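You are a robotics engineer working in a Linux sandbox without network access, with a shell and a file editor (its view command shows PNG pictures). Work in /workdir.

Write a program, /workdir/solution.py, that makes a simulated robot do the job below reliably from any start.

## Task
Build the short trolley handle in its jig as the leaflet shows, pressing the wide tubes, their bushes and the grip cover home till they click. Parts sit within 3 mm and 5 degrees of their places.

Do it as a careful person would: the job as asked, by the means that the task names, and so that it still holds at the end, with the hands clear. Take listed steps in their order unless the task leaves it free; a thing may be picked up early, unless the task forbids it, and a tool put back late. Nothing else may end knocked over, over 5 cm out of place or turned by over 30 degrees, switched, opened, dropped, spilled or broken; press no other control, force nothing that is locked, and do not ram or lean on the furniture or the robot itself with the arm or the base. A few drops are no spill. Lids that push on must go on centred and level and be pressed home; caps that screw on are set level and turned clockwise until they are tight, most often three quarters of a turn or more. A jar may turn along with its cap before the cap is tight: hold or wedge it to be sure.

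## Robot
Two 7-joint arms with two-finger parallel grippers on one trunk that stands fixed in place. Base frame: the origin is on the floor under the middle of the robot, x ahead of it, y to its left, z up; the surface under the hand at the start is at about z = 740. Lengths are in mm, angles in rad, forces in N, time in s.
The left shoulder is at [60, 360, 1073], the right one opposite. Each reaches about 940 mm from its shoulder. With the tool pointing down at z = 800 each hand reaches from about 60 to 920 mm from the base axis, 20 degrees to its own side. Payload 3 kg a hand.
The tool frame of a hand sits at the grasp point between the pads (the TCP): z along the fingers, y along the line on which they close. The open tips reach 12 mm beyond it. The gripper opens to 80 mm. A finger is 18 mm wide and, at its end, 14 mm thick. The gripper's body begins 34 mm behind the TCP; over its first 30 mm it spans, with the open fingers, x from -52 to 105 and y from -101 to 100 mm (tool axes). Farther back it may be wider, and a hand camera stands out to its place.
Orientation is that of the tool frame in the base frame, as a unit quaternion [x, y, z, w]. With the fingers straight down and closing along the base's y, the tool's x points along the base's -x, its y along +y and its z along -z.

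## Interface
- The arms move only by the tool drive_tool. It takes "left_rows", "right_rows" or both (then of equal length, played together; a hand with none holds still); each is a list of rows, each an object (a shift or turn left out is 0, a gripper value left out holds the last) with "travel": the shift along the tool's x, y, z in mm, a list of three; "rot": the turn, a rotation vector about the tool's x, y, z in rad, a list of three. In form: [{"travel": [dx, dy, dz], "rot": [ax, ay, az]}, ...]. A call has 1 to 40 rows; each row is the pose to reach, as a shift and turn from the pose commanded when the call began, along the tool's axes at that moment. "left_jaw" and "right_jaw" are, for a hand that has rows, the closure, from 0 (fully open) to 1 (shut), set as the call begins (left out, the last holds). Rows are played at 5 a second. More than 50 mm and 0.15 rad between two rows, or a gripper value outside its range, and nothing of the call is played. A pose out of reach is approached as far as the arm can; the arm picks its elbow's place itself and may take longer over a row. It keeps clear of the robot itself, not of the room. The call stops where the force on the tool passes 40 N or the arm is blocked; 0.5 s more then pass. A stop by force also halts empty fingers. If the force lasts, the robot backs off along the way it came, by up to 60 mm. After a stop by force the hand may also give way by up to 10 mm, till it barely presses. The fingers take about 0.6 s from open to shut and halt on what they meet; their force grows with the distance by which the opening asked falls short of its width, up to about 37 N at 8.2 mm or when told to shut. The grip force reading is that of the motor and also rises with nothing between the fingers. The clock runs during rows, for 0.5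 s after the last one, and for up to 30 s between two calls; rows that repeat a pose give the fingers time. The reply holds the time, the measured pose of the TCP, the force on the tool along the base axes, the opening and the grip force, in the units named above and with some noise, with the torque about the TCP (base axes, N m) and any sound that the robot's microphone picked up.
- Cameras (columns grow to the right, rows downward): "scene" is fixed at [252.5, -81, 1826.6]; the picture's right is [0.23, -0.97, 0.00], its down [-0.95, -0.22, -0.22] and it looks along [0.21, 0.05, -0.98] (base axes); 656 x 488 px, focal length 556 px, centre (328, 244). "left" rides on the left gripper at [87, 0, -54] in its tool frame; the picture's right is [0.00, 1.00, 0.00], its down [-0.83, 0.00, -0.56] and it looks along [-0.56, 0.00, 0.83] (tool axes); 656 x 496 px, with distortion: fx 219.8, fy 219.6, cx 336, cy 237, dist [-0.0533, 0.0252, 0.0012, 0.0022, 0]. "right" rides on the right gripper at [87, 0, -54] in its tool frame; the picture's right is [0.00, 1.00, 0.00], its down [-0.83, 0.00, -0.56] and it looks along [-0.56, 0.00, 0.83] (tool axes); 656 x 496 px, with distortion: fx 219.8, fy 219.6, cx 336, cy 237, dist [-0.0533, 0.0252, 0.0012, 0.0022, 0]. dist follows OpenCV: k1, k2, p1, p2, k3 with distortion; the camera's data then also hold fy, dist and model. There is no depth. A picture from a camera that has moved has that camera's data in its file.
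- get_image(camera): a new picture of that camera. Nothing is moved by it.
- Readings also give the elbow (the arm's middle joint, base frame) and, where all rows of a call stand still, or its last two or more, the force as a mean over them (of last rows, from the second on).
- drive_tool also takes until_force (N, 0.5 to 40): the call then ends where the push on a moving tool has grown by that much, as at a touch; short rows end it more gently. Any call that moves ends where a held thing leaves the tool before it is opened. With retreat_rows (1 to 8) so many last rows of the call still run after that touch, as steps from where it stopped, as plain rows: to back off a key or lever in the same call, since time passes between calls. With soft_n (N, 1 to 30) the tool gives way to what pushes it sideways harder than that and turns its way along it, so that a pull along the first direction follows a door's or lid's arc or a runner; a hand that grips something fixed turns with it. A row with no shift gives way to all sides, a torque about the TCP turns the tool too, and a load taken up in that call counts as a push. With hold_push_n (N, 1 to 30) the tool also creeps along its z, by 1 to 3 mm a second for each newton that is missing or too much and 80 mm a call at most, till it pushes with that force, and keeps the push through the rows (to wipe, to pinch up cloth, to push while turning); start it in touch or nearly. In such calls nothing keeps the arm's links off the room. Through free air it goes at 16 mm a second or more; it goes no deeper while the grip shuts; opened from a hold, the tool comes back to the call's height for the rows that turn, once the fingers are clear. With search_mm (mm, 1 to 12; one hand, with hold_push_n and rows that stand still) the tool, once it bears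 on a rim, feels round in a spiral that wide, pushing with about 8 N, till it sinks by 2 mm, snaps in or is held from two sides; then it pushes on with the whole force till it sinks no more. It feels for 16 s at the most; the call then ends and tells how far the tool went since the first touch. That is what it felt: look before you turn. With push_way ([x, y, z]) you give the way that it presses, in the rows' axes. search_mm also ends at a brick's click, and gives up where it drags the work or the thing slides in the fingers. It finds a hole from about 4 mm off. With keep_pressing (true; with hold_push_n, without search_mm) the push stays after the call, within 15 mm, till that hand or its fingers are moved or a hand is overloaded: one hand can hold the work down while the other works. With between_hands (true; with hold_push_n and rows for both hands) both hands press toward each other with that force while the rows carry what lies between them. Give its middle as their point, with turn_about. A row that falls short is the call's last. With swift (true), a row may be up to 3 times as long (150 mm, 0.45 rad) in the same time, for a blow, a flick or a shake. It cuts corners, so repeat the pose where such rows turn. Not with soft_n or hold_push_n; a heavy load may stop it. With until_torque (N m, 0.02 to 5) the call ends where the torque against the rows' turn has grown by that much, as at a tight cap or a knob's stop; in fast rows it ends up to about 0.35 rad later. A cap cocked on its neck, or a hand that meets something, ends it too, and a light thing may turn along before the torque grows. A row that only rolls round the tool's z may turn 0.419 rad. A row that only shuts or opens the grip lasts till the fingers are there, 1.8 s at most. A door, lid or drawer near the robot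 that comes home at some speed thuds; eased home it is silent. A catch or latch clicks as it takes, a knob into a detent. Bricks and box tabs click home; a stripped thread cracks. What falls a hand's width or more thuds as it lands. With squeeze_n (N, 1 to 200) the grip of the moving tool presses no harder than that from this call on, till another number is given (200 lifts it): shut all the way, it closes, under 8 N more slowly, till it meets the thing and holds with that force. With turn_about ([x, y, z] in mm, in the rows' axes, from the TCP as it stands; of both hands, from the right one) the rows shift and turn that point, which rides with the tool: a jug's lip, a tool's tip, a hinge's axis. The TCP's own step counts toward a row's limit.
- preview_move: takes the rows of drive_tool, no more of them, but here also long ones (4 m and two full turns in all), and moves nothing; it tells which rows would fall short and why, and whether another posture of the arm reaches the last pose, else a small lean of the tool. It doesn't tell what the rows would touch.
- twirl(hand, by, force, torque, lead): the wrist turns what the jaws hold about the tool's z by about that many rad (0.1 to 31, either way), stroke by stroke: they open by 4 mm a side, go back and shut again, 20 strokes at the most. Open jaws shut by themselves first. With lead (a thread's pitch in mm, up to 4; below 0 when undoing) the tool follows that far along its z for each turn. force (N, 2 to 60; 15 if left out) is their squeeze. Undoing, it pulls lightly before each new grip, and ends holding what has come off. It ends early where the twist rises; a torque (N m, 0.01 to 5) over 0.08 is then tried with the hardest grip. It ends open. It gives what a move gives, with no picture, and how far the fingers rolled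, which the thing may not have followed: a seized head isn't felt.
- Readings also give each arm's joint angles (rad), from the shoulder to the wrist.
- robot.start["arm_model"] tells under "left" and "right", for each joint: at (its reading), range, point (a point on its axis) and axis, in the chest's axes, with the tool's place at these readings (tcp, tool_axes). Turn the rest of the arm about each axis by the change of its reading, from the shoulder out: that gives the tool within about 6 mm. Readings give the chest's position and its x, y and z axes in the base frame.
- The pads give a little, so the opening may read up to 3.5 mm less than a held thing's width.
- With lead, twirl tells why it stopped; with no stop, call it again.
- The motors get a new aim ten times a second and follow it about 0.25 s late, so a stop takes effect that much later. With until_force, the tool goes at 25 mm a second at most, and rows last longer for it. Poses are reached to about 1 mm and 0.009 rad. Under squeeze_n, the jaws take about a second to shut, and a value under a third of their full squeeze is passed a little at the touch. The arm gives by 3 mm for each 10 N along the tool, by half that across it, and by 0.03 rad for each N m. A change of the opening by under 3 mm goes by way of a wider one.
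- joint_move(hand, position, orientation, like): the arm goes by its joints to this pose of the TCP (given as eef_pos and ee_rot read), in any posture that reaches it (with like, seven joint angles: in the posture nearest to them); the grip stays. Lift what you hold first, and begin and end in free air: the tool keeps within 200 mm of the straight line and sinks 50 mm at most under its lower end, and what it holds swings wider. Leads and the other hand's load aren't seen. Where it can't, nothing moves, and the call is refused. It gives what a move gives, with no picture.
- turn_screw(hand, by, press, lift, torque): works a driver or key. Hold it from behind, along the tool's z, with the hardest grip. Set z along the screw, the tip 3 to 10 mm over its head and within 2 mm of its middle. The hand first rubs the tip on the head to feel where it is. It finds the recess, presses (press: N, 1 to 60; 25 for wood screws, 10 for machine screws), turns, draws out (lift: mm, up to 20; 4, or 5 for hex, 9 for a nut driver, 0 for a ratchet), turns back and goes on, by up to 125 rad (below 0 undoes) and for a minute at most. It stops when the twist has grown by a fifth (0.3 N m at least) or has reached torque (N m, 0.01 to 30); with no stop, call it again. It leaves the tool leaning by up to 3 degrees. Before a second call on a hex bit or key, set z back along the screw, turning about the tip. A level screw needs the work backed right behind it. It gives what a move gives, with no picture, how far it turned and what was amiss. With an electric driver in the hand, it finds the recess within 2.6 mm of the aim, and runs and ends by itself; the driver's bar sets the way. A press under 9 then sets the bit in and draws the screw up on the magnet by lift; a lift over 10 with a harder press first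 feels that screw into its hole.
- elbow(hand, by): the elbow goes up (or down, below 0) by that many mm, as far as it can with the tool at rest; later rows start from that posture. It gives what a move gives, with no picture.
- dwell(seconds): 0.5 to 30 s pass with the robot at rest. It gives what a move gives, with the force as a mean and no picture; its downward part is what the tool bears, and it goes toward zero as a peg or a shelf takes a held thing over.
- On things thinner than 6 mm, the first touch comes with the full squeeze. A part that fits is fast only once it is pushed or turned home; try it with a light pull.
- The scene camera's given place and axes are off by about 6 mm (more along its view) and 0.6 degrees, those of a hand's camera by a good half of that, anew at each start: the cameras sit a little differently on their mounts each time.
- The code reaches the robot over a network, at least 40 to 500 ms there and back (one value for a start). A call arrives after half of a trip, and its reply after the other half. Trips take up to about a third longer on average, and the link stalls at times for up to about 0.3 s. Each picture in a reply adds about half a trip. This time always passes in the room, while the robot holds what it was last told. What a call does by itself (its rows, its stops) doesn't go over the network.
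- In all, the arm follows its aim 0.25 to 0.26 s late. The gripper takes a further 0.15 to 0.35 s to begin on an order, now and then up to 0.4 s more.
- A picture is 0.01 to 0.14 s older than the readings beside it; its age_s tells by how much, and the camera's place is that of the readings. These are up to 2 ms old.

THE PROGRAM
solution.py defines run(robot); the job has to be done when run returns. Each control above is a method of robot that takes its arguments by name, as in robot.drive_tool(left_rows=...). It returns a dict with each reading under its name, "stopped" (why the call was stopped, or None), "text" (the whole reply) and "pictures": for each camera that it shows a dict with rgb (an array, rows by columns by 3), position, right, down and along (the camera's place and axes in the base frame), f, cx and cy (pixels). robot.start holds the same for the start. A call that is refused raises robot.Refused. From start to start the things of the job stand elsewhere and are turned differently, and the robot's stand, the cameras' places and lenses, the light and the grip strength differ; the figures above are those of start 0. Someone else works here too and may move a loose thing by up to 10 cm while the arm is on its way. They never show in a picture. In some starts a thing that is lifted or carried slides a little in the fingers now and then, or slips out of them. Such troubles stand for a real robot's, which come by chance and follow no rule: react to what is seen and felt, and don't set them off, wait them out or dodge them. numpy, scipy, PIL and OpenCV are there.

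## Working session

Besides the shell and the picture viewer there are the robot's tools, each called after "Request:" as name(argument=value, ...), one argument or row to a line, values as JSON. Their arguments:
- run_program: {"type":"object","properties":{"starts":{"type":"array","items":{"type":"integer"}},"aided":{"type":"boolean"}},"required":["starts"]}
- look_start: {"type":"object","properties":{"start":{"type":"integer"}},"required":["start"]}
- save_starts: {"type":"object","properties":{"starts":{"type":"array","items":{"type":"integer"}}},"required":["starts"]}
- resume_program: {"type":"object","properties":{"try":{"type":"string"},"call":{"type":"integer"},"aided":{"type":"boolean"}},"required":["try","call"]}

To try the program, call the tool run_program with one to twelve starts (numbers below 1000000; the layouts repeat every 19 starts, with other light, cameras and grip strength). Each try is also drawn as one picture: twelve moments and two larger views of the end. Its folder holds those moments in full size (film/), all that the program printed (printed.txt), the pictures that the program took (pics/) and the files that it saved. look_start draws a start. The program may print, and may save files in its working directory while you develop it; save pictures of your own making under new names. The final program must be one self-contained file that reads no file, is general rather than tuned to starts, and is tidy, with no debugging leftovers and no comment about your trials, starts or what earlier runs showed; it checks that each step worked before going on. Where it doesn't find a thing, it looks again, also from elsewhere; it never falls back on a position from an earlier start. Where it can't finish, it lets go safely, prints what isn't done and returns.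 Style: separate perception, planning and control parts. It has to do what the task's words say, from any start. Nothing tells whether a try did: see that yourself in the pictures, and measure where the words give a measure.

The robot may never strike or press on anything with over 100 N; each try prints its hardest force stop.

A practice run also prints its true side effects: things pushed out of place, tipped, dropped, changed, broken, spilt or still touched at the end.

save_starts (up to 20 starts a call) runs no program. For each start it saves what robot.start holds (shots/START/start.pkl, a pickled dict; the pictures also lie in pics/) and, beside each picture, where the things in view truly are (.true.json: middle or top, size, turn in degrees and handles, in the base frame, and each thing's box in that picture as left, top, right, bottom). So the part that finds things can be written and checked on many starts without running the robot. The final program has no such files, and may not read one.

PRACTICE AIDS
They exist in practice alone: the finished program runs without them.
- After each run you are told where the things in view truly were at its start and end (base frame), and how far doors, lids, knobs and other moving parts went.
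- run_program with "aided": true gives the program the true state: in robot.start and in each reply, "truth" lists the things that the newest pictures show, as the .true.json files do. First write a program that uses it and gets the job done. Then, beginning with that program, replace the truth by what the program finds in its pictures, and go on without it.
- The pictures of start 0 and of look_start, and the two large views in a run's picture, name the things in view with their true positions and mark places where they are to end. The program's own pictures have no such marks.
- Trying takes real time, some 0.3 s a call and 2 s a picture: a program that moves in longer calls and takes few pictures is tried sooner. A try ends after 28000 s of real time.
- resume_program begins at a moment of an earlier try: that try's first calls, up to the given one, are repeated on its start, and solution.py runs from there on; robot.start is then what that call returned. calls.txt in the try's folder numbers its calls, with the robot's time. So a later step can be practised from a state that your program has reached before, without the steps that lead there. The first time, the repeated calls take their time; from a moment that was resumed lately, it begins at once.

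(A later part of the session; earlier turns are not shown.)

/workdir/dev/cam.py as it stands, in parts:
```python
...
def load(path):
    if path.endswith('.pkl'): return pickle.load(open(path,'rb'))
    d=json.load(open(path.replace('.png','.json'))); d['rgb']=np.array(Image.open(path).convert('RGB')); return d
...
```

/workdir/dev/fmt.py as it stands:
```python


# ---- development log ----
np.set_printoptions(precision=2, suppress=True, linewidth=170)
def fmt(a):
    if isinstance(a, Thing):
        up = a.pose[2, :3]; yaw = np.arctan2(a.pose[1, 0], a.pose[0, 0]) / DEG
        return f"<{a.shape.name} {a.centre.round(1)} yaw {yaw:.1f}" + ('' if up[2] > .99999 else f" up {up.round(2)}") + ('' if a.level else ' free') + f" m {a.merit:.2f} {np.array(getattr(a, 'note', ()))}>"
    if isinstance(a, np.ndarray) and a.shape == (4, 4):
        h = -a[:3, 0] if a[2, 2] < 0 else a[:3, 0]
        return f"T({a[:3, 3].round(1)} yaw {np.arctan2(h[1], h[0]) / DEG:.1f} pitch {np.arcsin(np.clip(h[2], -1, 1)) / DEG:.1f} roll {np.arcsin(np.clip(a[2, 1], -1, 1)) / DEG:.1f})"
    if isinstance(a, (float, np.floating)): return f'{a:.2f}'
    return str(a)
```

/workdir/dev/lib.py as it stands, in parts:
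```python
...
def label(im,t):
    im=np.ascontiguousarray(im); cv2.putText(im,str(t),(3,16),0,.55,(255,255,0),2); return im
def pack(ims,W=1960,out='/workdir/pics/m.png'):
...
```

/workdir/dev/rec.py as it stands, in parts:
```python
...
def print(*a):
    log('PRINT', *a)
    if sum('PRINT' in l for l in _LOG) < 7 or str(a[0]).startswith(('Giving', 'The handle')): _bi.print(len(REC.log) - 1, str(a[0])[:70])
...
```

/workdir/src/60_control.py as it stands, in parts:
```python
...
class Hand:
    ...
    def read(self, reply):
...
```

```bash
cd /workdir; grep -v '   \. \|    ?\|options\|update' runs/017_start3/log.txt | cut -c1-170 | sed -n '15,62p'
```

```text
  58 cal <jig [535.7  -1.  747.2] yaw -90.1 m 0.42 []> [ 0.72  2.12  3.25 -0.16  0.2  -0.19] [ 1.33  2.93 10.64  0.18 -0.27  0.17]
  58 PLAN left <foot bracket [414.7 185.4 756.8] yaw -87.4 m 0.82 [0.9  0.   0.74]> cost 5.06 w 28.10 44.10 T([411.8 248.3 768.4] yaw -87.4 pitch -0.0 roll 0.0) -> seat T
  82 grasp [ 0.75 -0.75  0.69] 0.63 [0.94 0.02 0.34] [-0.15  0.68  1.6 ] 0.66 [0.95 0.02 0.38] 
  87 probe [0. 0.] height 4.27 at [-0.28 -0.03  4.27] clicks 0
  94 probe [0.  1.6] height 5.33 at [0.46 1.55 5.33] clicks 0
  99 probe [-0.  -1.6] height 4.49 at [ 0.   -1.59  4.49] clicks 0
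 104 probe [ 1.6 -0. ] height 6.46 at [ 1.4  -0.37  6.46] clicks 0
 110 probe [-1.6  0. ] height 3.80 at [-1.26 -0.15  3.8 ] clicks 0
 119 probe [0.01 3.2 ] height 5.49 at [-0.71  2.41  5.49] clicks 0
 125 probe [-0.01 -3.2 ] height 5.40 at [-0.53 -2.05  5.4 ] clicks 0
 130 probe [1.6 1.6] height 5.69 at [1.5  2.01 5.69] clicks 0
 134 probe [-1.6 -1.6] height 4.96 at [-1.06 -1.67  4.96] clicks 0
 138 probe [-1.6  1.6] height 0.71 at [-0.9   1.09  0.71] clicks 0
 140 pressed 0.61 clicks 0
 145 frame T([535.7  -1.  740. ] yaw -90.0 pitch 0.0 roll 0.0)
 145 confirm <foot bracket [535.5  -1.1 766.4] yaw -90.0 up [ 0.   -0.01  1.  ] free m 0.83 [0.98 0.   0.67]> [-0.24 -0.14 -0.42] 0.85 0.81
 145 PLAN right <wide tube [412.5 -65.7 780. ] yaw -152.9 m 0.64 [0.82 0.14 0.6 ]> cost 0.37 w 19.80 35.80 T([412.5 -65.7 791.2] yaw 27.1 pitch -0.0 roll 0.0) -> seat T([
 166 grasp [-0.53 -0.   -0.19] 0.49 [0.95 0.36 0.38] [-0.15  5.06 14.59] 0.48 [0.92 0.33 0.36] 
 175 probe [0. 0.] height 17.60 at [ 0.26 -0.31 17.6 ] clicks 0
 179 probe [-0.  -1.6] height 17.70 at [ 0.93 -2.38 17.7 ] clicks 0
 183 probe [0.  1.6] height 1.10 at [-0.22  1.41  1.1 ] clicks 0
 184 pressed -0.10 clicks 1
 189 frame T([535.6  -0.8 740. ] yaw -89.8 pitch 0.0 roll 0.0)
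 189 confirm <wide tube [537.  -70.3 805.3] yaw -90.1 up [-0.01  0.03  1.  ] free m 0.77 [0.97 0.   0.57]> [ 1.14  0.44 -0.68] 1.88 0.81
 189 PLAN left <wide tube [424.2  -0.2 780. ] yaw -5.8 m 0.69 [0.79 0.06 0.65]> cost 0.40 w 27.70 43.70 T([424.2  -0.2 791.2] yaw -95.8 pitch -0.0 roll 0.0) -> seat T([53
 207 grasp [1.08 0.   0.32] 0.73 [0.92 0.   0.53] [-2.19  2.33  2.62] 0.79 [0.94 0.   0.64] SLID
 215 probe [0. 0.] height -0.42 at [ 0.41 -0.41 -0.42] clicks 0
 216 pressed -1.62 clicks 1
 221 frame T([534.9  -1.3 740. ] yaw -89.8 pitch 0.0 roll 0.0)
 221 confirm <wide tube [537.4  68.6 805.2] yaw -89.9 up [0.   0.09 1.  ] free m 0.68 [0.88 0.   0.48]> [ 2.7  -0.12 -0.78] 5.20 0.65
 221 PLAN left <guide bush [682.1  28.7 750.9] yaw 52.7 m 0.77 [0.94 0.03 0.63]> cost 0.32 w 29.80 45.80 T([682.1  28.7 763.2] yaw -37.3 pitch -0.0 roll 0.0) -> seat T([5
 244 grasp [0.93 0.   0.  ] 0.49 [0.62 0.01 0.36] [ 3.96 -1.88 -2.64] 0.59 [0.59 0.   0.6 ] SLID
 244 PRINT guide bush: the part has slid in the fingers
 244 PLAN left <guide bush [529.9 -71.2 875.6] yaw 90.2 up [-0.   -0.04  1.  ] free m 0.00 []> cost 0.18 w 29.30 45.30 T([533.4 -71.2 886.3] yaw 0.2 pitch -0.0 roll -0.1)
 246 grasp [-0.02 -0.01 -0.13] 0.44 [0.6  0.27 0.55] [ 4.55 -4.78 -6.09] 0.53 [0.54 0.   0.52] SLID
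 246 PRINT guide bush: the part has slid in the fingers
 246 PLAN left <guide bush [530.6 -71.  879.4] yaw 90.1 up [ 0.   -0.1   0.99] free m 0.00 []> cost 1.71 w 29.30 45.30 T([537.8 -71.  885.3] yaw 0.1 pitch -2.6 roll 0.1) 
 248 grasp [0.04 0.01 0.06] 0.52 [0.57 0.   0.48] [-3.09  4.58 -4.29] 0.33 [0.67 0.4  0.39] 
 257 probe [0. 0.] height 12.60 at [ 0.77  0.54 12.6 ] clicks 0
 266 probe [-1.6  -0.01] height 11.19 at [-1.5   0.23 11.19] clicks 0
 273 probe [1.6  0.01] height 12.17 at [ 2.03  0.16 12.17] clicks 1
 274 pressed 11.75 clicks 1
 279 frame T([536.1  -1.9 740. ] yaw -89.8 pitch 0.0 roll 0.0)
 279 confirm <guide bush [535.7 -70.7 848.2] yaw -89.5 up [ 0.1  -0.03  0.99] free m -0.06 [-0.29  0.05  0.22]> [-0.6   1.16 -0.67] 5.96 -0.10
 279 PRINT guide bush: the part does not sit in its place
 288 found <guide bush [ 655.4 -185.2  849. ] yaw 179.6 up [0.07 0.88 0.47] free m 0.74 [0.9  0.05 0.62]>
 288 PLAN left <guide bush [618.3 -72.8 750.9] yaw -53.5 m 0.76 [0.92 0.04 0.65]> cost 0.61 w 21.90 37.90 T([620.4 -75.7 763.2] yaw -53.5 pitch -0.0 roll 0.0) -> seat T([
 292 lose <guide bush [615.5 -71.7 750.9] yaw -64.5 m -0.06 [0.92 0.04 0.65]> [615.48 -71.72 750.9 ]
```

```bash
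cd /workdir; cat > dev/truth.py <<'E'
import pickle,sys
d=sys.argv[1]; lo,hi=int(sys.argv[2]),int(sys.argv[3]); last=None
for k,(n,kw,r) in enumerate(pickle.load(open(f'{d}/rec.pkl','rb'))):
    if lo<=k<=hi and isinstance(r,dict) and r.get('truth'):
        s=' | '.join(f"{t['name'].split()[-1]} {[int(c) for c in t['centre']]} y{t['yaw']:.0f} t{t['tilt']}" for t in r['truth'] if any(a in t['name'] for a in sys.argv[4:]))
        if s!=last: print(k,s)
        last=s
E
cat > dev/pics.py <<'E'
exec(open('/workdir/dev/lib.py').read())
d=sys.argv[1]; ims=[]
for k in sys.argv[2:]:
    f=glob.glob(f'{d}/v_{int(k):04d}_*.png')[0]; ims.append(label((255*(np.array(Image.open(f).convert('RGB'))/255.)**.7).astype(np.uint8),f.split('/')[-1]))
pack(ims,W=1970)
E
python dev/truth.py runs/017_start3 221 330 bush; sed -n '/^ 266 /,/^ 279 /p' runs/017_start3/log.txt | cut -c1-200; python dev/pics.py runs/017_start3 244 246 248 277 279 286
```

```text
221 bush [682, 30, 751] y-127 t0 | bush [618, -72, 751] y-53 t0
241 bush [681, 29, 751] y-128 t1 | bush [618, -72, 751] y-53 t0
242 bush [681, 30, 774] y-128 t1 | bush [618, -72, 751] y-53 t0
243 bush [532, -71, 874] y-90 t1 | bush [618, -72, 751] y-53 t0
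245 bush [535, -71, 873] y-90 t2 | bush [618, -72, 751] y-53 t0
247 bush [538, -71, 868] y-90 t8 | bush [618, -72, 751] y-53 t0
249 bush [540, -70, 856] y-90 t8 | bush [618, -72, 751] y-53 t0
250 bush [540, -71, 855] y-90 t8 | bush [618, -72, 751] y-53 t0
253 bush [540, -71, 855] y-90 t9 | bush [618, -72, 751] y-53 t0
254 bush [540, -71, 855] y-90 t8 | bush [618, -72, 751] y-53 t0
255 bush [540, -71, 855] y-90 t9 | bush [618, -72, 751] y-53 t0
257 bush [540, -71, 855] y-90 t10 | bush [618, -72, 751] y-53 t0
259 bush [539, -71, 855] y-90 t10 | bush [618, -72, 751] y-53 t0
261 bush [538, -71, 855] y-90 t9 | bush [618, -72, 751] y-53 t0
264 bush [538, -71, 855] y-90 t10 | bush [618, -72, 751] y-53 t0
266 bush [538, -71, 854] y-90 t11 | bush [618, -72, 751] y-53 t0
268 bush [541, -72, 855] y-90 t11 | bush [618, -72, 751] y-53 t0
270 bush [540, -71, 855] y-90 t11 | bush [618, -72, 751] y-53 t0
272 bush [541, -71, 855] y-90 t11 | bush [618, -72, 751] y-53 t0
274 bush [542, -71, 855] y-90 t11 | bush [618, -72, 751] y-53 t0
275 bush [621, -96, 761] y-146 t46 | bush [636, -70, 751] y-63 t0
276 bush [621, -96, 760] y-145 t45 | bush [636, -70, 751] y-63 t0
315 bush [620, -96, 761] y-145 t45 | bush [636, -69, 751] y-63 t0
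316 bush [621, -95, 785] y-145 t45 | bush [636, -69, 751] y-63 t0
317 bush [536, -73, 881] y-90 t1 | bush [636, -69, 751] y-63 t0
319 bush [537, -73, 865] y-90 t0 | bush [636, -69, 751] y-63 t0
320 bush [537, -73, 862] y-90 t0 | bush [636, -69, 751] y-63 t0
321 bush [537, -74, 861] y-90 t1 | bush [636, -69, 751] y-63 t0
322 bush [537, -73, 862] y-90 t1 | bush [636, -69, 751] y-63 t0
323 bush [536, -73, 861] y-90 t1 | bush [636, -69, 751] y-63 t0
325 bush [536, -73, 857] y-90 t0 | bush [636, -69, 751] y-63 t0
326 bush [536, -73, 861] y-90 t0 | bush [636, -69, 751] y-63 t0
327 bush [536, -74, 861] y-90 t0 | bush [636, -69, 751] y-63 t0
328 bush [536, -75, 861] y-90 t1 | bush [636, -69, 751] y-63 t0
329 bush [537, -75, 861] y-90 t1 | bush [636, -69, 751] y-63 t0
330 bush [537, -75, 857] y-90 t1 | bush [636, -69, 751] y-63 t0
 266    . 374s l 5 T([541.5 -71.  865.2] yaw 0.2 pitch -8.7 roll 0.0) e [ 0.1  0.2 13.6] F [-1.2  0.6  0.2] w 29.30 {'until_force': 3, 'soft_n': 2} stopped in row 2 (left hand): TOUCHch 
 266 probe [-1.6  -0.01] height 11.19 at [-1.5   0.23 11.19] clicks 0
 267    . 374s l 1 T([541.7 -71.  865.7] yaw 0.2 pitch -8.6 roll -0.1) e [0.2 0.  0.7] F [ 0.3 -0.2 -0.4] w 29.30   
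 268    . 376s l 2 T([544.7 -71.8 866.1] yaw 0.2 pitch -8.6 roll 0.0) e [ 0.1 -0.6  1.1] F [0.4 0.1 0.8] w 29.20   {'heard': 'pop'}
 269    . 376s l 1 T([544.6 -71.7 865.9] yaw 0.2 pitch -8.7 roll 0.0) e [ 0.  -0.5  0.9] F [-1.3  1.5  1.6] w 29.20   
 270    . 377s l 1 T([544.  -71.2 865.8] yaw 0.1 pitch -8.7 roll -0.1) e [-0.6  0.   0.8] F [-1.3  1.4  4.4] w 29.20   {'heard': 'snap'}
 271    . 378s l 1 T([544.  -71.2 865.7] yaw 0.1 pitch -8.7 roll -0.1) e [-0.6  0.   0.7] F [-2.3  1.8  3.6] w 29.20   
 272    . 379s l 1 T([544.5 -71.2 865.9] yaw 0.1 pitch -8.5 roll 0.0) e [-0.1  0.   0.9] F [-2.   0.1  6.9] w 29.20   
 273    . 379s l 5 T([545.  -71.1 866.2] yaw -0.0 pitch -8.6 roll 0.0) e [ 0.4  0.1 14. ] F [-1.1  0.1  1.8] w 29.20 {'until_force': 3, 'soft_n': 2} stopped in row 2 (left hand): TOUCHch 
 273 probe [1.6  0.01] height 12.17 at [ 2.03  0.16 12.17] clicks 1
 274    . 381s l 6 T([545.5 -71.1 865.8] yaw -0.0 pitch -8.5 roll 0.0) e [0.5 0.  8. ] F [-0.5  0.2  0.4] w 29.20 {'until_force': 12} stopped in row 6 (left hand): TOUCHch 
 274 pressed 11.75 clicks 1
 275    . 382s l 1 T([544.5 -71.2 865.7] yaw -0.0 pitch -8.5 roll 0.0) e [-1.  -0.1 -0.1] F [ 0.3 -0.   0.1] w 39.30 {'left_jaw': 0.52}  
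 276    . 384s l 4 T([543.9 -70.2 906.6] yaw -0.0 pitch -8.5 roll 0.0) e [-1.3  0.9  0.8] F [ 0.5  0.6 -1. ] w 39.30   
 277    . look left
 278    . 387s l 10 T([616.3 -67.  944.1] yaw -60.2 pitch 0.1 roll 0.2) e [-0.3 -1.7  0.1] F [ 0.  -0.6  0. ] w 39.30   
 279    . look left
```

View /workdir/pics/m.png

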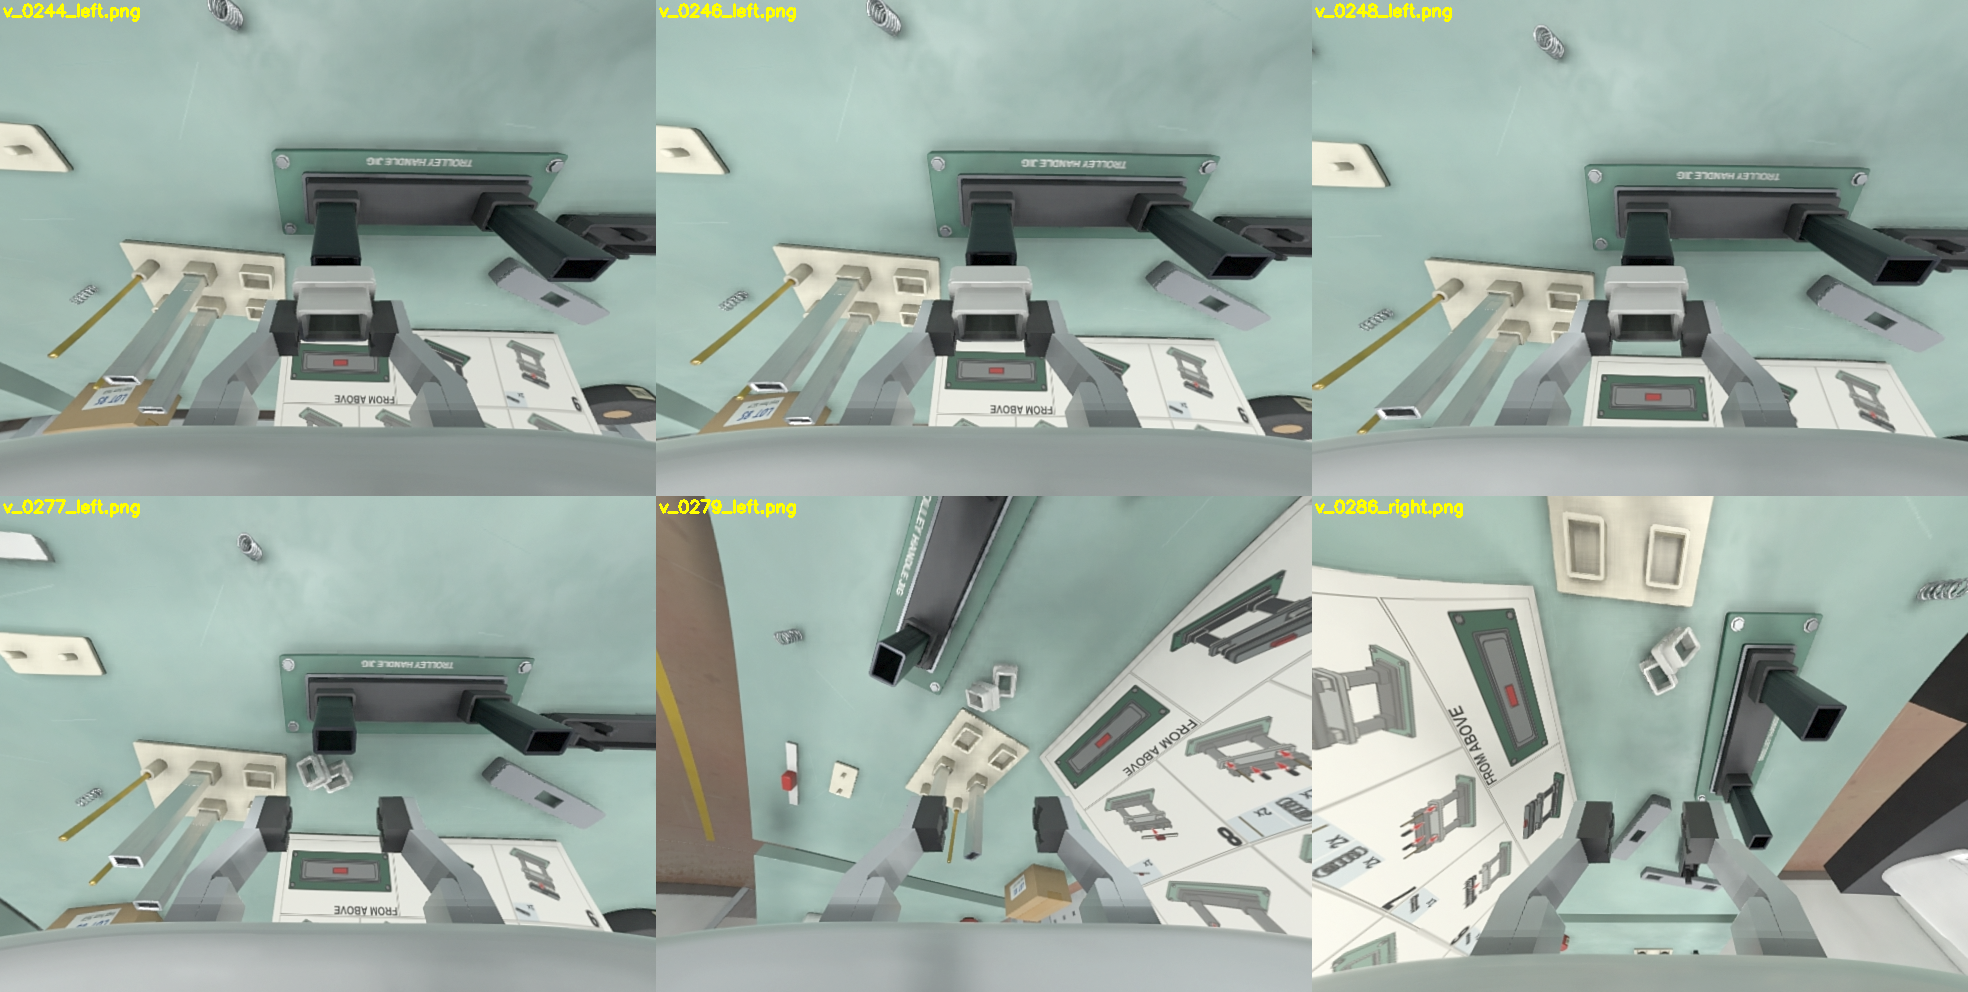

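```bash
cd /workdir && ls && wc -l src/* dev/* && cat dev/build.sh
```

```text
__pycache__
dev
keep
lay.py
pics
runs
shots
solution.py
src
start0
    32 src/00_head.py
   241 src/10_geometry.py
   110 src/20_parts.py
   276 src/30_view.py
   329 src/35_find.py
   106 src/40_arm.py
   367 src/50_plan.py
   110 src/60_control.py
   246 src/70_task.py
    48 dev/base.py
     5 dev/build.sh
    19 dev/cam.py
    30 dev/ctl.py
   113 dev/dims.py
    12 dev/e1.py
    50 dev/e10.py
    28 dev/e11.py
    11 dev/e12.py
    14 dev/e2.py
    46 dev/e3.py
    25 dev/e4.py
    41 dev/e5.py
    40 dev/e6.py
    37 dev/e7.py
    49 dev/e8.py
    13 dev/e9.py
    13 dev/fmt.py
    18 dev/laymap.py
    77 dev/lib.py
    14 dev/mont.py
     5 dev/pics.py
    43 dev/rec.py
    18 dev/t1.py
    13 dev/t10.py
    12 dev/t2.py
    18 dev/t3.py
    27 dev/t4.py
    15 dev/t5.py
    44 dev/t6.py
    10 dev/t7.py
    12 dev/t8.py
    27 dev/t9.py
     7 dev/truth.py
  2771 total
#!/bin/bash
cd /workdir
if [ "$1" = final ]; then cat src/*.py | grep -v '# DEV$' > solution.py
else cat src/*.py dev/fmt.py dev/rec.py $@ > solution.py; fi
python -m py_compile solution.py && wc -l solution.py
```

```bash
cd /workdir && cat src/00_head.py src/10_geometry.py src/20_parts.py
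```

```text
import copy
import itertools
from dataclasses import dataclass
from functools import cached_property, lru_cache

import cv2
import numpy as np
from scipy import ndimage
from scipy.spatial import ConvexHull, cKDTree
from scipy.spatial.transform import Rotation

PIXEL_ORIGIN = -0.5
LAST_FREE_ROW = 400
FINE_REACH = 3
LEAST_TIPPING_ANGLE = 0.14
FULL_OPENING = 80.0
AIM_FILTER = 0.3
ROW_TURN = 0.12
JOINT_MARGIN = 0.08
STRAIGHT_ELBOW = 0.56
WRIST_RADIUS = 58.0
WORK_AREA = (750.0, 100.0), (420.0, 720.0)
HEADROOM = 18.0
TIP_GAP = 1.0
SLACKS = 16.0, 9.0
MOST_LEAN = np.radians(52)
AWKWARD = 4.0
ATTEMPTS = 16
DOUBTFUL, LIKELY, SURE = 0.3, 0.47, 0.7
DEBUG = {}  # DEV
def log(*a): pass  # DEV
def trace(*a): pass  # DEV


# ======================================================================
# Geometry: poses are 4 x 4 matrices, lengths mm, angles rad
# ======================================================================

X, Y, Z = np.eye(3)
DEG = np.pi / 180
BOTH = (1, -1)


def pose(rotation=np.eye(3), position=(0, 0, 0)):
    T = np.eye(4)
    T[:3, :3] = rotation
    T[:3, 3] = position
    return T


def shift(x=0.0, y=0.0, z=0.0):
    return pose(position=(x, y, z))


def turn(rotvec):
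    return pose(cv2.Rodrigues(np.array(rotvec, float))[0])


def twist(v):
    """The pose made of the shift v[:3] and the rotation vector v[3:]."""
    T = turn(v[3:6])
    T[:3, 3] = v[:3]
    return T


def untwist(T):
    return np.r_[T[:3, 3], Rotation.from_matrix(T[:3, :3]).as_rotvec()]


def inverse(T):
    return pose(T[:3, :3].T, -T[:3, :3].T @ T[:3, 3])


def about(point, T):
    """The move T, made about a point instead of the origin."""
    return shift(*point) @ T @ shift(*-np.asarray(point))


def carry(T, points):
    """The points as one pose, or each of a stack of poses, places them."""
    moved = np.asarray(points, float) @ T[..., :3, :3].swapaxes(-1, -2)
    return moved + (T[:3, 3] if T.ndim == 2 else T[:, None, :3, 3])


def lattice(*axes):
    return np.stack(np.meshgrid(*axes, indexing="ij"), -1).reshape(-1, len(axes))


def length(v):
    return np.linalg.norm(v, axis=-1)


def angle_between(A, B):
    return np.arccos(np.clip((np.sum(A[:3, :3] * B[:3, :3]) - 1) / 2, -1, 1))


def wrap(angle):
    return (angle + np.pi) % (2 * np.pi) - np.pi


def at_height(T, z):
    return shift(z=z - T[2, 3]) @ T


def stack(rotations, positions):
    """Many poses from as many rotations and positions."""
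    poses = np.tile(np.eye(4), (len(positions), 1, 1))
    poses[:, :3, :3], poses[:, :3, 3] = rotations, positions
    return poses


class Block:
    """An upright prism with rounded corners, less the prisms in `holes`."""

    SIDES = np.array([X, Y, (X + Y) / 2 ** 0.5, (X - Y) / 2 ** 0.5, Z])

    def __init__(self, size, span, radius=0.0, at=(0, 0), holes=(), colour=None, rims=(0, 1)):
        self.half = np.array([size[0], size[1], span[1] - span[0]]) / 2
        self.centre = np.array([at[0], at[1], (span[0] + span[1]) / 2])
        self.span, self.radius, self.holes, self.colour, self.rims = span, radius, holes, colour, rims
        corner = (self.half[0] + self.half[1] - 2 * radius) / 2 ** 0.5 + radius
        self.extent = np.array([self.half[0], self.half[1], corner, corner, self.half[2]])
        self.corners = self.centre + self.half * list(itertools.product(BOTH, repeat=3))

    def holds(self, points, grow=0.0):
        return np.all(np.abs((points - self.centre) @ self.SIDES.T) <= self.extent + grow, -1)

    def skin(self, step):
        points = lattice(*(np.linspace(-h, h, int(2 * h / step) + 2) for h in self.half))
        points = points[np.any(np.abs(points) == self.half, 1)]
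        core = np.clip(points[:, :2], self.radius - self.half[:2], self.half[:2] - self.radius)
        out = points[:, :2] - core
        points[:, :2] = core + out * np.minimum(1, self.radius / (length(out) + 1e-9))[:, None]
        return points + self.centre

    def crossing(self, eye, rays, grow):
        """Where the rays from the eye enter and leave the prism, in ray lengths."""
        offset = self.SIDES @ (self.centre - eye)
        slope = 1 / (self.SIDES @ rays.T + 1e-12)
        middle, reach = offset[:, None] * slope, (self.extent + grow)[:, None] * np.abs(slope)
        return (middle - reach).max(0), (middle + reach).min(0)

    def outline(self, z, step):
        """Points round the prism at height z, and the step from each to the next."""
        core, points = self.half[:2] - self.radius, []
        corners = core * np.array([[1, 1], [-1, 1], [-1, -1], [1, -1], [1, 1]])
        for k in range(4):
            out = np.array([-np.sin(k * np.pi / 2), np.cos(k * np.pi / 2)])
            n = int(self.radius * np.pi / 2 / step + 0.53)
            for a in (k + (np.arange(n) + 0.5) / max(n, 1)) * np.pi / 2:
                way = np.array([np.cos(a), np.sin(a)]) * self.radius
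                points.append([*(corners[k] + way), z, -way[1] * np.pi / 2 / n, way[0] * np.pi / 2 / n, 0])
            side = corners[k + 1] - corners[k]
            n = min(int(length(side) / step + 0.53), 60)
            for t in (np.arange(n) + 0.5) / max(n, 1):
                points.append([*(corners[k] + t * side + out * self.radius), z, *(side / n), 0])
        return np.reshape(points, (-1, 6)) + [*self.centre[:2], 0, 0, 0, 0]

    def flanks(self, eye, step):
        """Points on the two upright lines that bound the prism as the eye sees it."""
        way = eye[:2] - self.centre[:2]
        if np.all(np.abs(way) < self.half[:2] + 1):
            return np.zeros((0, 6))
        corners = (self.half[:2] - self.radius) * np.array([[1, 1], [-1, 1], [-1, -1], [1, -1]])
        rays = corners - way
        ahead = np.arctan2(-way[1], -way[0])
        bearings = wrap(np.arctan2(rays[:, 1], rays[:, 0]) - ahead)
        n = max(int(2 * self.half[2] / step + 0.53), 1)
        points = []
        for sign in (1, -1):
            grazing = bearings + sign * np.arcsin(np.minimum(self.radius / length(rays), 1))
            k = np.argmax(sign * grazing)
            a = ahead + grazing[k]
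            spot = self.centre[:2] + corners[k] + sign * self.radius * np.array([-np.sin(a), np.cos(a)])
            rise = 2 * self.half[2] / n
            points += [[*spot, self.span[0] + (i + 0.5) * rise, 0, 0, rise] for i in range(n)]
        return np.array(points)


class Shape:
    """A rigid thing made of blocks. Its frame lies in the middle of its underside."""

    STEP = 1.5

    def __init__(self, name, colour, blocks, reversible=False):
        self.name, self.colour, self.blocks = name, colour, blocks
        self.colours = sorted({b.colour or colour for b in blocks})
        self.corners = np.vstack([block.corners for block in blocks])
        self.low, self.high = self.corners.min(0), self.corners.max(0)
        self.size, self.centre = self.high - self.low, (self.high + self.low) / 2
        self.radius = length(self.size) / 2
        self.round = len(blocks) == 1 and blocks[0].radius == blocks[0].half[0]
        self.symmetries = [about(self.centre, turn(axis * np.pi)) for axis in (0 * Z, Z, X, Y)[:2 + 2 * reversible]]
        self.rims = [b.outline(b.span[k], self.STEP)
                     for solid in blocks for b in (solid, *solid.holes) for k in b.rims]

    def turn_between(self, A, B):
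        """The angle by which two poses of the shape differ, as far as that can be seen."""
        if self.round:
            return np.arccos(min(abs(A[:3, 2] @ B[:3, 2]), 1))
        return min(angle_between(A @ S, B) for S in self.symmetries)

    @lru_cache
    def skin(self, step):
        """Points on the outside of the blocks, about `step` apart."""
        return np.vstack([block.skin(step) for block in self.blocks])

    def holds(self, points, grow=0.0):
        """The number of the block in whose matter each point lies, or -1."""
        which = np.full(len(points), -1)
        for k, block in enumerate(self.blocks):
            hollow = np.any([hole.holds(points, -grow) for hole in block.holes], 0)
            which[block.holds(points, grow) & ~hollow] = k
        return which

    def scatter(self, grow):
        return np.random.default_rng(0).uniform(self.low - grow, self.high + grow, (6000, 3))

    @cached_property
    def matter(self):
        """Points spread through the matter, by colour."""
        points = self.scatter(0)
        points = points[self.holds(points) >= 0][:120]
        colours = np.array([self.blocks[k].colour or self.colour for k in self.holds(points)])
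        return {str(colour): points[colours == colour] for colour in set(colours)}

    @cached_property
    def halo(self):
        """Points in the air round the shape."""
        points = self.scatter(9)
        near, far = (np.any([b.holds(points, grow) for b in self.blocks], 0) for grow in (4, 9))
        return points[far & ~near][:80]

    @cached_property
    def balance(self):
        points = self.scatter(0)
        return np.mean([carry(S, points[self.holds(points) >= 0].mean(0)) for S in self.symmetries], 0)

    @cached_property
    def rests(self):
        """The different poses in which it stays on a level surface, with its centre over the origin."""
        rests = []
        for *down, offset in sorted(ConvexHull(self.corners).equations.tolist(), key=lambda face: face[2]):
            twins = [S[:3, :3] @ down for S in self.symmetries]
            if any(max(twins @ -T[2, :3]) > 0.999 or self.round and abs(down[2] + T[2, 2]) < 0.01 for T in rests):
                continue
            T = pose(Rotation.align_vectors([-Z], [down])[0].as_matrix())
            T = shift(*-carry(T, self.centre)[:2], -offset) @ T
            placed, balance = carry(T, self.corners), carry(T, self.balance)
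            sides = ConvexHull(placed[placed[:, 2] < 0.3, :2]).equations
            if -np.max(sides @ [*balance[:2], 1]) > balance[2] * np.tan(LEAST_TIPPING_ANGLE):
                rests.append(T)
        return rests

    def edges(self, eye):
        """Edge points, their steps and their curve numbers for an eye in the shape's frame."""
        curves = self.rims + [b.flanks(eye, self.STEP) for b in self.blocks]
        data = np.vstack(curves)
        return data[:, :3], data[:, 3:], np.repeat(np.arange(len(curves)), [len(c) for c in curves])

    def cast(self, eye, rays, grow=0.0):
        """How far each ray goes till it hits the shape (inf: it misses), and which block it hits."""
        depth, which = np.full(len(rays), np.inf), np.zeros(len(rays), int)
        for k, block in enumerate(self.blocks):
            enter, leave = block.crossing(eye, rays, grow * (1 + block.radius / 4))
            near = np.flatnonzero((enter < leave) & (leave > 0))
            enter, leave = enter[near], leave[near]
            gaps = [hole.crossing(eye, rays[near], abs(grow) + 0.01) for hole in block.holes]
            for start, end in gaps + gaps[-2::-1]:
                enter = np.where((start <= enter) & (enter < end), end, enter)
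            hit = (enter < leave) & (enter < depth[near])
            depth[near[hit]], which[near[hit]] = enter[hit], k
        return depth, which


# ======================================================================
# The kit: its parts, and the leaflet's steps
# ======================================================================

TABLE = 740.0
LEGS = (70, -70)


def funnel(mouth, bore, span, at=(0, 0)):
    """A bore whose upper end is chamfered."""
    low, high = span
    return [Block(mouth, (high - 1.6, high), 1, at, rims=(1,)), Block(bore, (low, high - 1.6), 0, at)]


def cylinder(diameter, span, at=(0, 0), **options):
    return Block((diameter, diameter), span, diameter / 2, at, **options)


JIG = Shape("jig", "green", [
    Block((249.6, 83.7), (0, 9.4), 3),
    Block((198, 49.3), (9.4, 14.3), 3, holes=[Block((191.3, 41), (9.4, 14.3))], colour="metal"),
    *(cylinder(10.5, (9.4, 10.4), (116 * i, 33 * j), colour="metal", rims=(0,)) for i in BOTH for j in BOTH),
    *(cylinder(9, (9.4, 14.4), (116 * i, 33 * j), colour="metal", rims=()) for i in BOTH for j in BOTH)])
FOOT = Shape("foot bracket", "black", [
    Block((189.6, 39.7), (0, 15.4), 3),
    *(Block((36.2, 28.1), (15.4, 33.6), 3, (x, 0), funnel((31.7, 23.8), (28.6, 20.6), (15.8, 33.6), (x, 0)))
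      for x in LEGS)])
WIDE_TUBE = Shape("wide tube", "gloss", [
    Block((27.7, 19.8), (0, 80), 2.5, holes=[Block((24.2, 16.2), (0, 80), 1)])], reversible=True)
BUSH = Shape("guide bush", "white", [
    Block((36, 27.9), (0, 9.7), 3, holes=[Block((30, 22), (0, 8), 1), Block((22.7, 14.5), (8, 9.7), rims=())]),
    Block((29.8, 21.9), (9.7, 21.8), 3, holes=funnel((26.1, 17.7), (22.7, 14.5), (8, 21.8)))])
NARROW_TUBE = Shape("narrow tube", "steel", [
    Block((22, 13.9), (0, 119.8), 2.5, holes=[Block((18.5, 10.3), (40, 119.8), 1, rims=(1,))])])
BEZEL = Shape("top bezel", "grey", [
    Block((191.7, 39.5), (0, 11.9), 6,
          holes=[hole for x in LEGS for hole in funnel((34.2, 26), (31, 23.1), (0, 11.9), (x, 0))])])
SHELL = Shape("grip shell", "black", [
    Block((175.9, 33.8), (12.2, 29.7), 6, holes=[
        Block((170.2, 28), (15.9, 29.7)),
        *(hole for x in LEGS for hole in funnel((10.1, 10.1), (7, 7), (12.2, 15.9), (x, 0)))]),
    *(Block((30.5, 22.7), (0, 12.2), 3, (x, 0), [Block((25.5, 17.5), (0, 12.2), 1, (x, 0), rims=(0,))])
      for x in LEGS),
    *(cylinder(7, (15.9, 27), (30 * i, 0)) for i in BOTH),
    *(Block((3.8, 6.3), (15.9, 43.8), 0, (52.1 * i, 10.6 * j)) for i in BOTH for j in BOTH),
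    *(Block((6, 11.6), (15.9, 43.8), 0, (81.9 * i, 0)) for i in BOTH)])
SPRING = Shape("return spring", "coil", [cylinder(12, (0, 22))], reversible=True)
ROD = Shape("push rod", "brass", [cylinder(5.9, (0, 104.6))], reversible=True)
BAR = Shape("button bar", "white", [
    Block((155.6, 13.9), (0, 5.7), 1), Block((35.6, 13.6), (5.7, 19), 3, colour="red")])
COVER = Shape("grip cover", "grey", [
    Block((175.7, 34.1), (0, 18.4), 6, holes=[Block((37.8, 15.4), (15.7, 18.4)), Block((170.6, 28.6), (0, 15.7))])])
TUBE_STAND = Shape("tube stand", "beige", [
    Block((183.5, 115.6), (0, 7.2), 3),
    *(block for y in (30, -30) for block in (
        Block((36, 28.1), (7.2, 21.6), 3, (-62, y), [Block((30, 22), (7.2, 21.6), 0, (-62, y))]),
        Block((30, 22.3), (7.2, 25.6), 3, (4, y), [Block((24, 16), (7.2, 25.6), 0, (4, y))]),
        cylinder(15.7, (7.2, 29.5), (64, y), holes=[cylinder(8, (7.2, 29.5), (64, y))])))])
SPRING_STAND = Shape("spring stand", "beige", [
    Block((79.9, 35.7), (0, 5.3), 3), *(cylinder(6, (5.3, 16), (22 * i, 0)) for i in BOTH)])
LEAFLET = Shape("leaflet", "white", [Block((420, 320), (0, 2))])
JIG.rests = TUBE_STAND.rests = SPRING_STAND.rests = [np.eye(4)]
LEAFLET.rests = [turn(X * 55 * DEG) @ shift(y=160)]
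LEAFLET.matter = {"white": lattice(np.linspace(-206, 206, 16), (-157, -152, -145, -130, -100), [1])}
LEAFLET.halo = carry(inverse(LEAFLET.rests[0]), np.vstack([
    lattice(np.linspace(-200, 200, 16), (-4, -10, -25), [2]), lattice((-235, -215, 215, 235), (10, 30, 50), [2])]))

PARTS = BAR, FOOT, SHELL, BEZEL, COVER, WIDE_TUBE, NARROW_TUBE, ROD, BUSH, SPRING   # the plainest to see first
STAND_SLOTS = [(shape, shift(x, y, 8)) for shape, x in ((NARROW_TUBE, 4), (ROD, 64)) for y in (30, -30)]


@dataclass(frozen=True)
class Step:
    """One part going to its seat, `x` along the jig and `z` over the table."""

    shape: Shape
    x: float
    z: float
    entry: float            # how far over its seat it first meets the others
    press: float = 8.0      # the force that seats it
    drop: float = 0.0       # from how far over its seat it slides home by itself
    clicks: bool = False

    @property
    def seat(self):
        return shift(self.x, 0, self.z)


STEPS = [
    Step(FOOT, 0, 10, entry=5),
    *(Step(WIDE_TUBE, x, 26, entry=18, press=12, clicks=True) for x in LEGS),
    *(Step(BUSH, x, 98, entry=8, press=12, clicks=True) for x in LEGS),
    *(Step(NARROW_TUBE, x, 26, entry=94) for x in LEGS),
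    Step(BEZEL, 0, 108, entry=12),
    Step(SHELL, 0, 134, entry=12),
    *(Step(SPRING, 30 * side, 150, entry=12, press=0, drop=4) for side in BOTH),
    *(Step(ROD, x, 66, entry=84, press=0, drop=36) for x in LEGS),
    Step(BAR, 0, 172, entry=6, press=0),
    Step(COVER, 0, 164, entry=14, press=12, clicks=True)]


@lru_cache
def fingers(opening):
    """The fingers as they stand before the hand's camera, in the tool frame."""
    return Shape("fingers", "metal", [block for side in BOTH for block in (
        Block((20, 15), (-7, 13), at=(0, side * (opening / 2 + 7))),
        Block((23, 22), (-22, -5), at=(0, side * (opening / 2 + 14))),
        Block((26, 24), (-40, -22), at=(0, side * (opening / 2 + 20))))])
```

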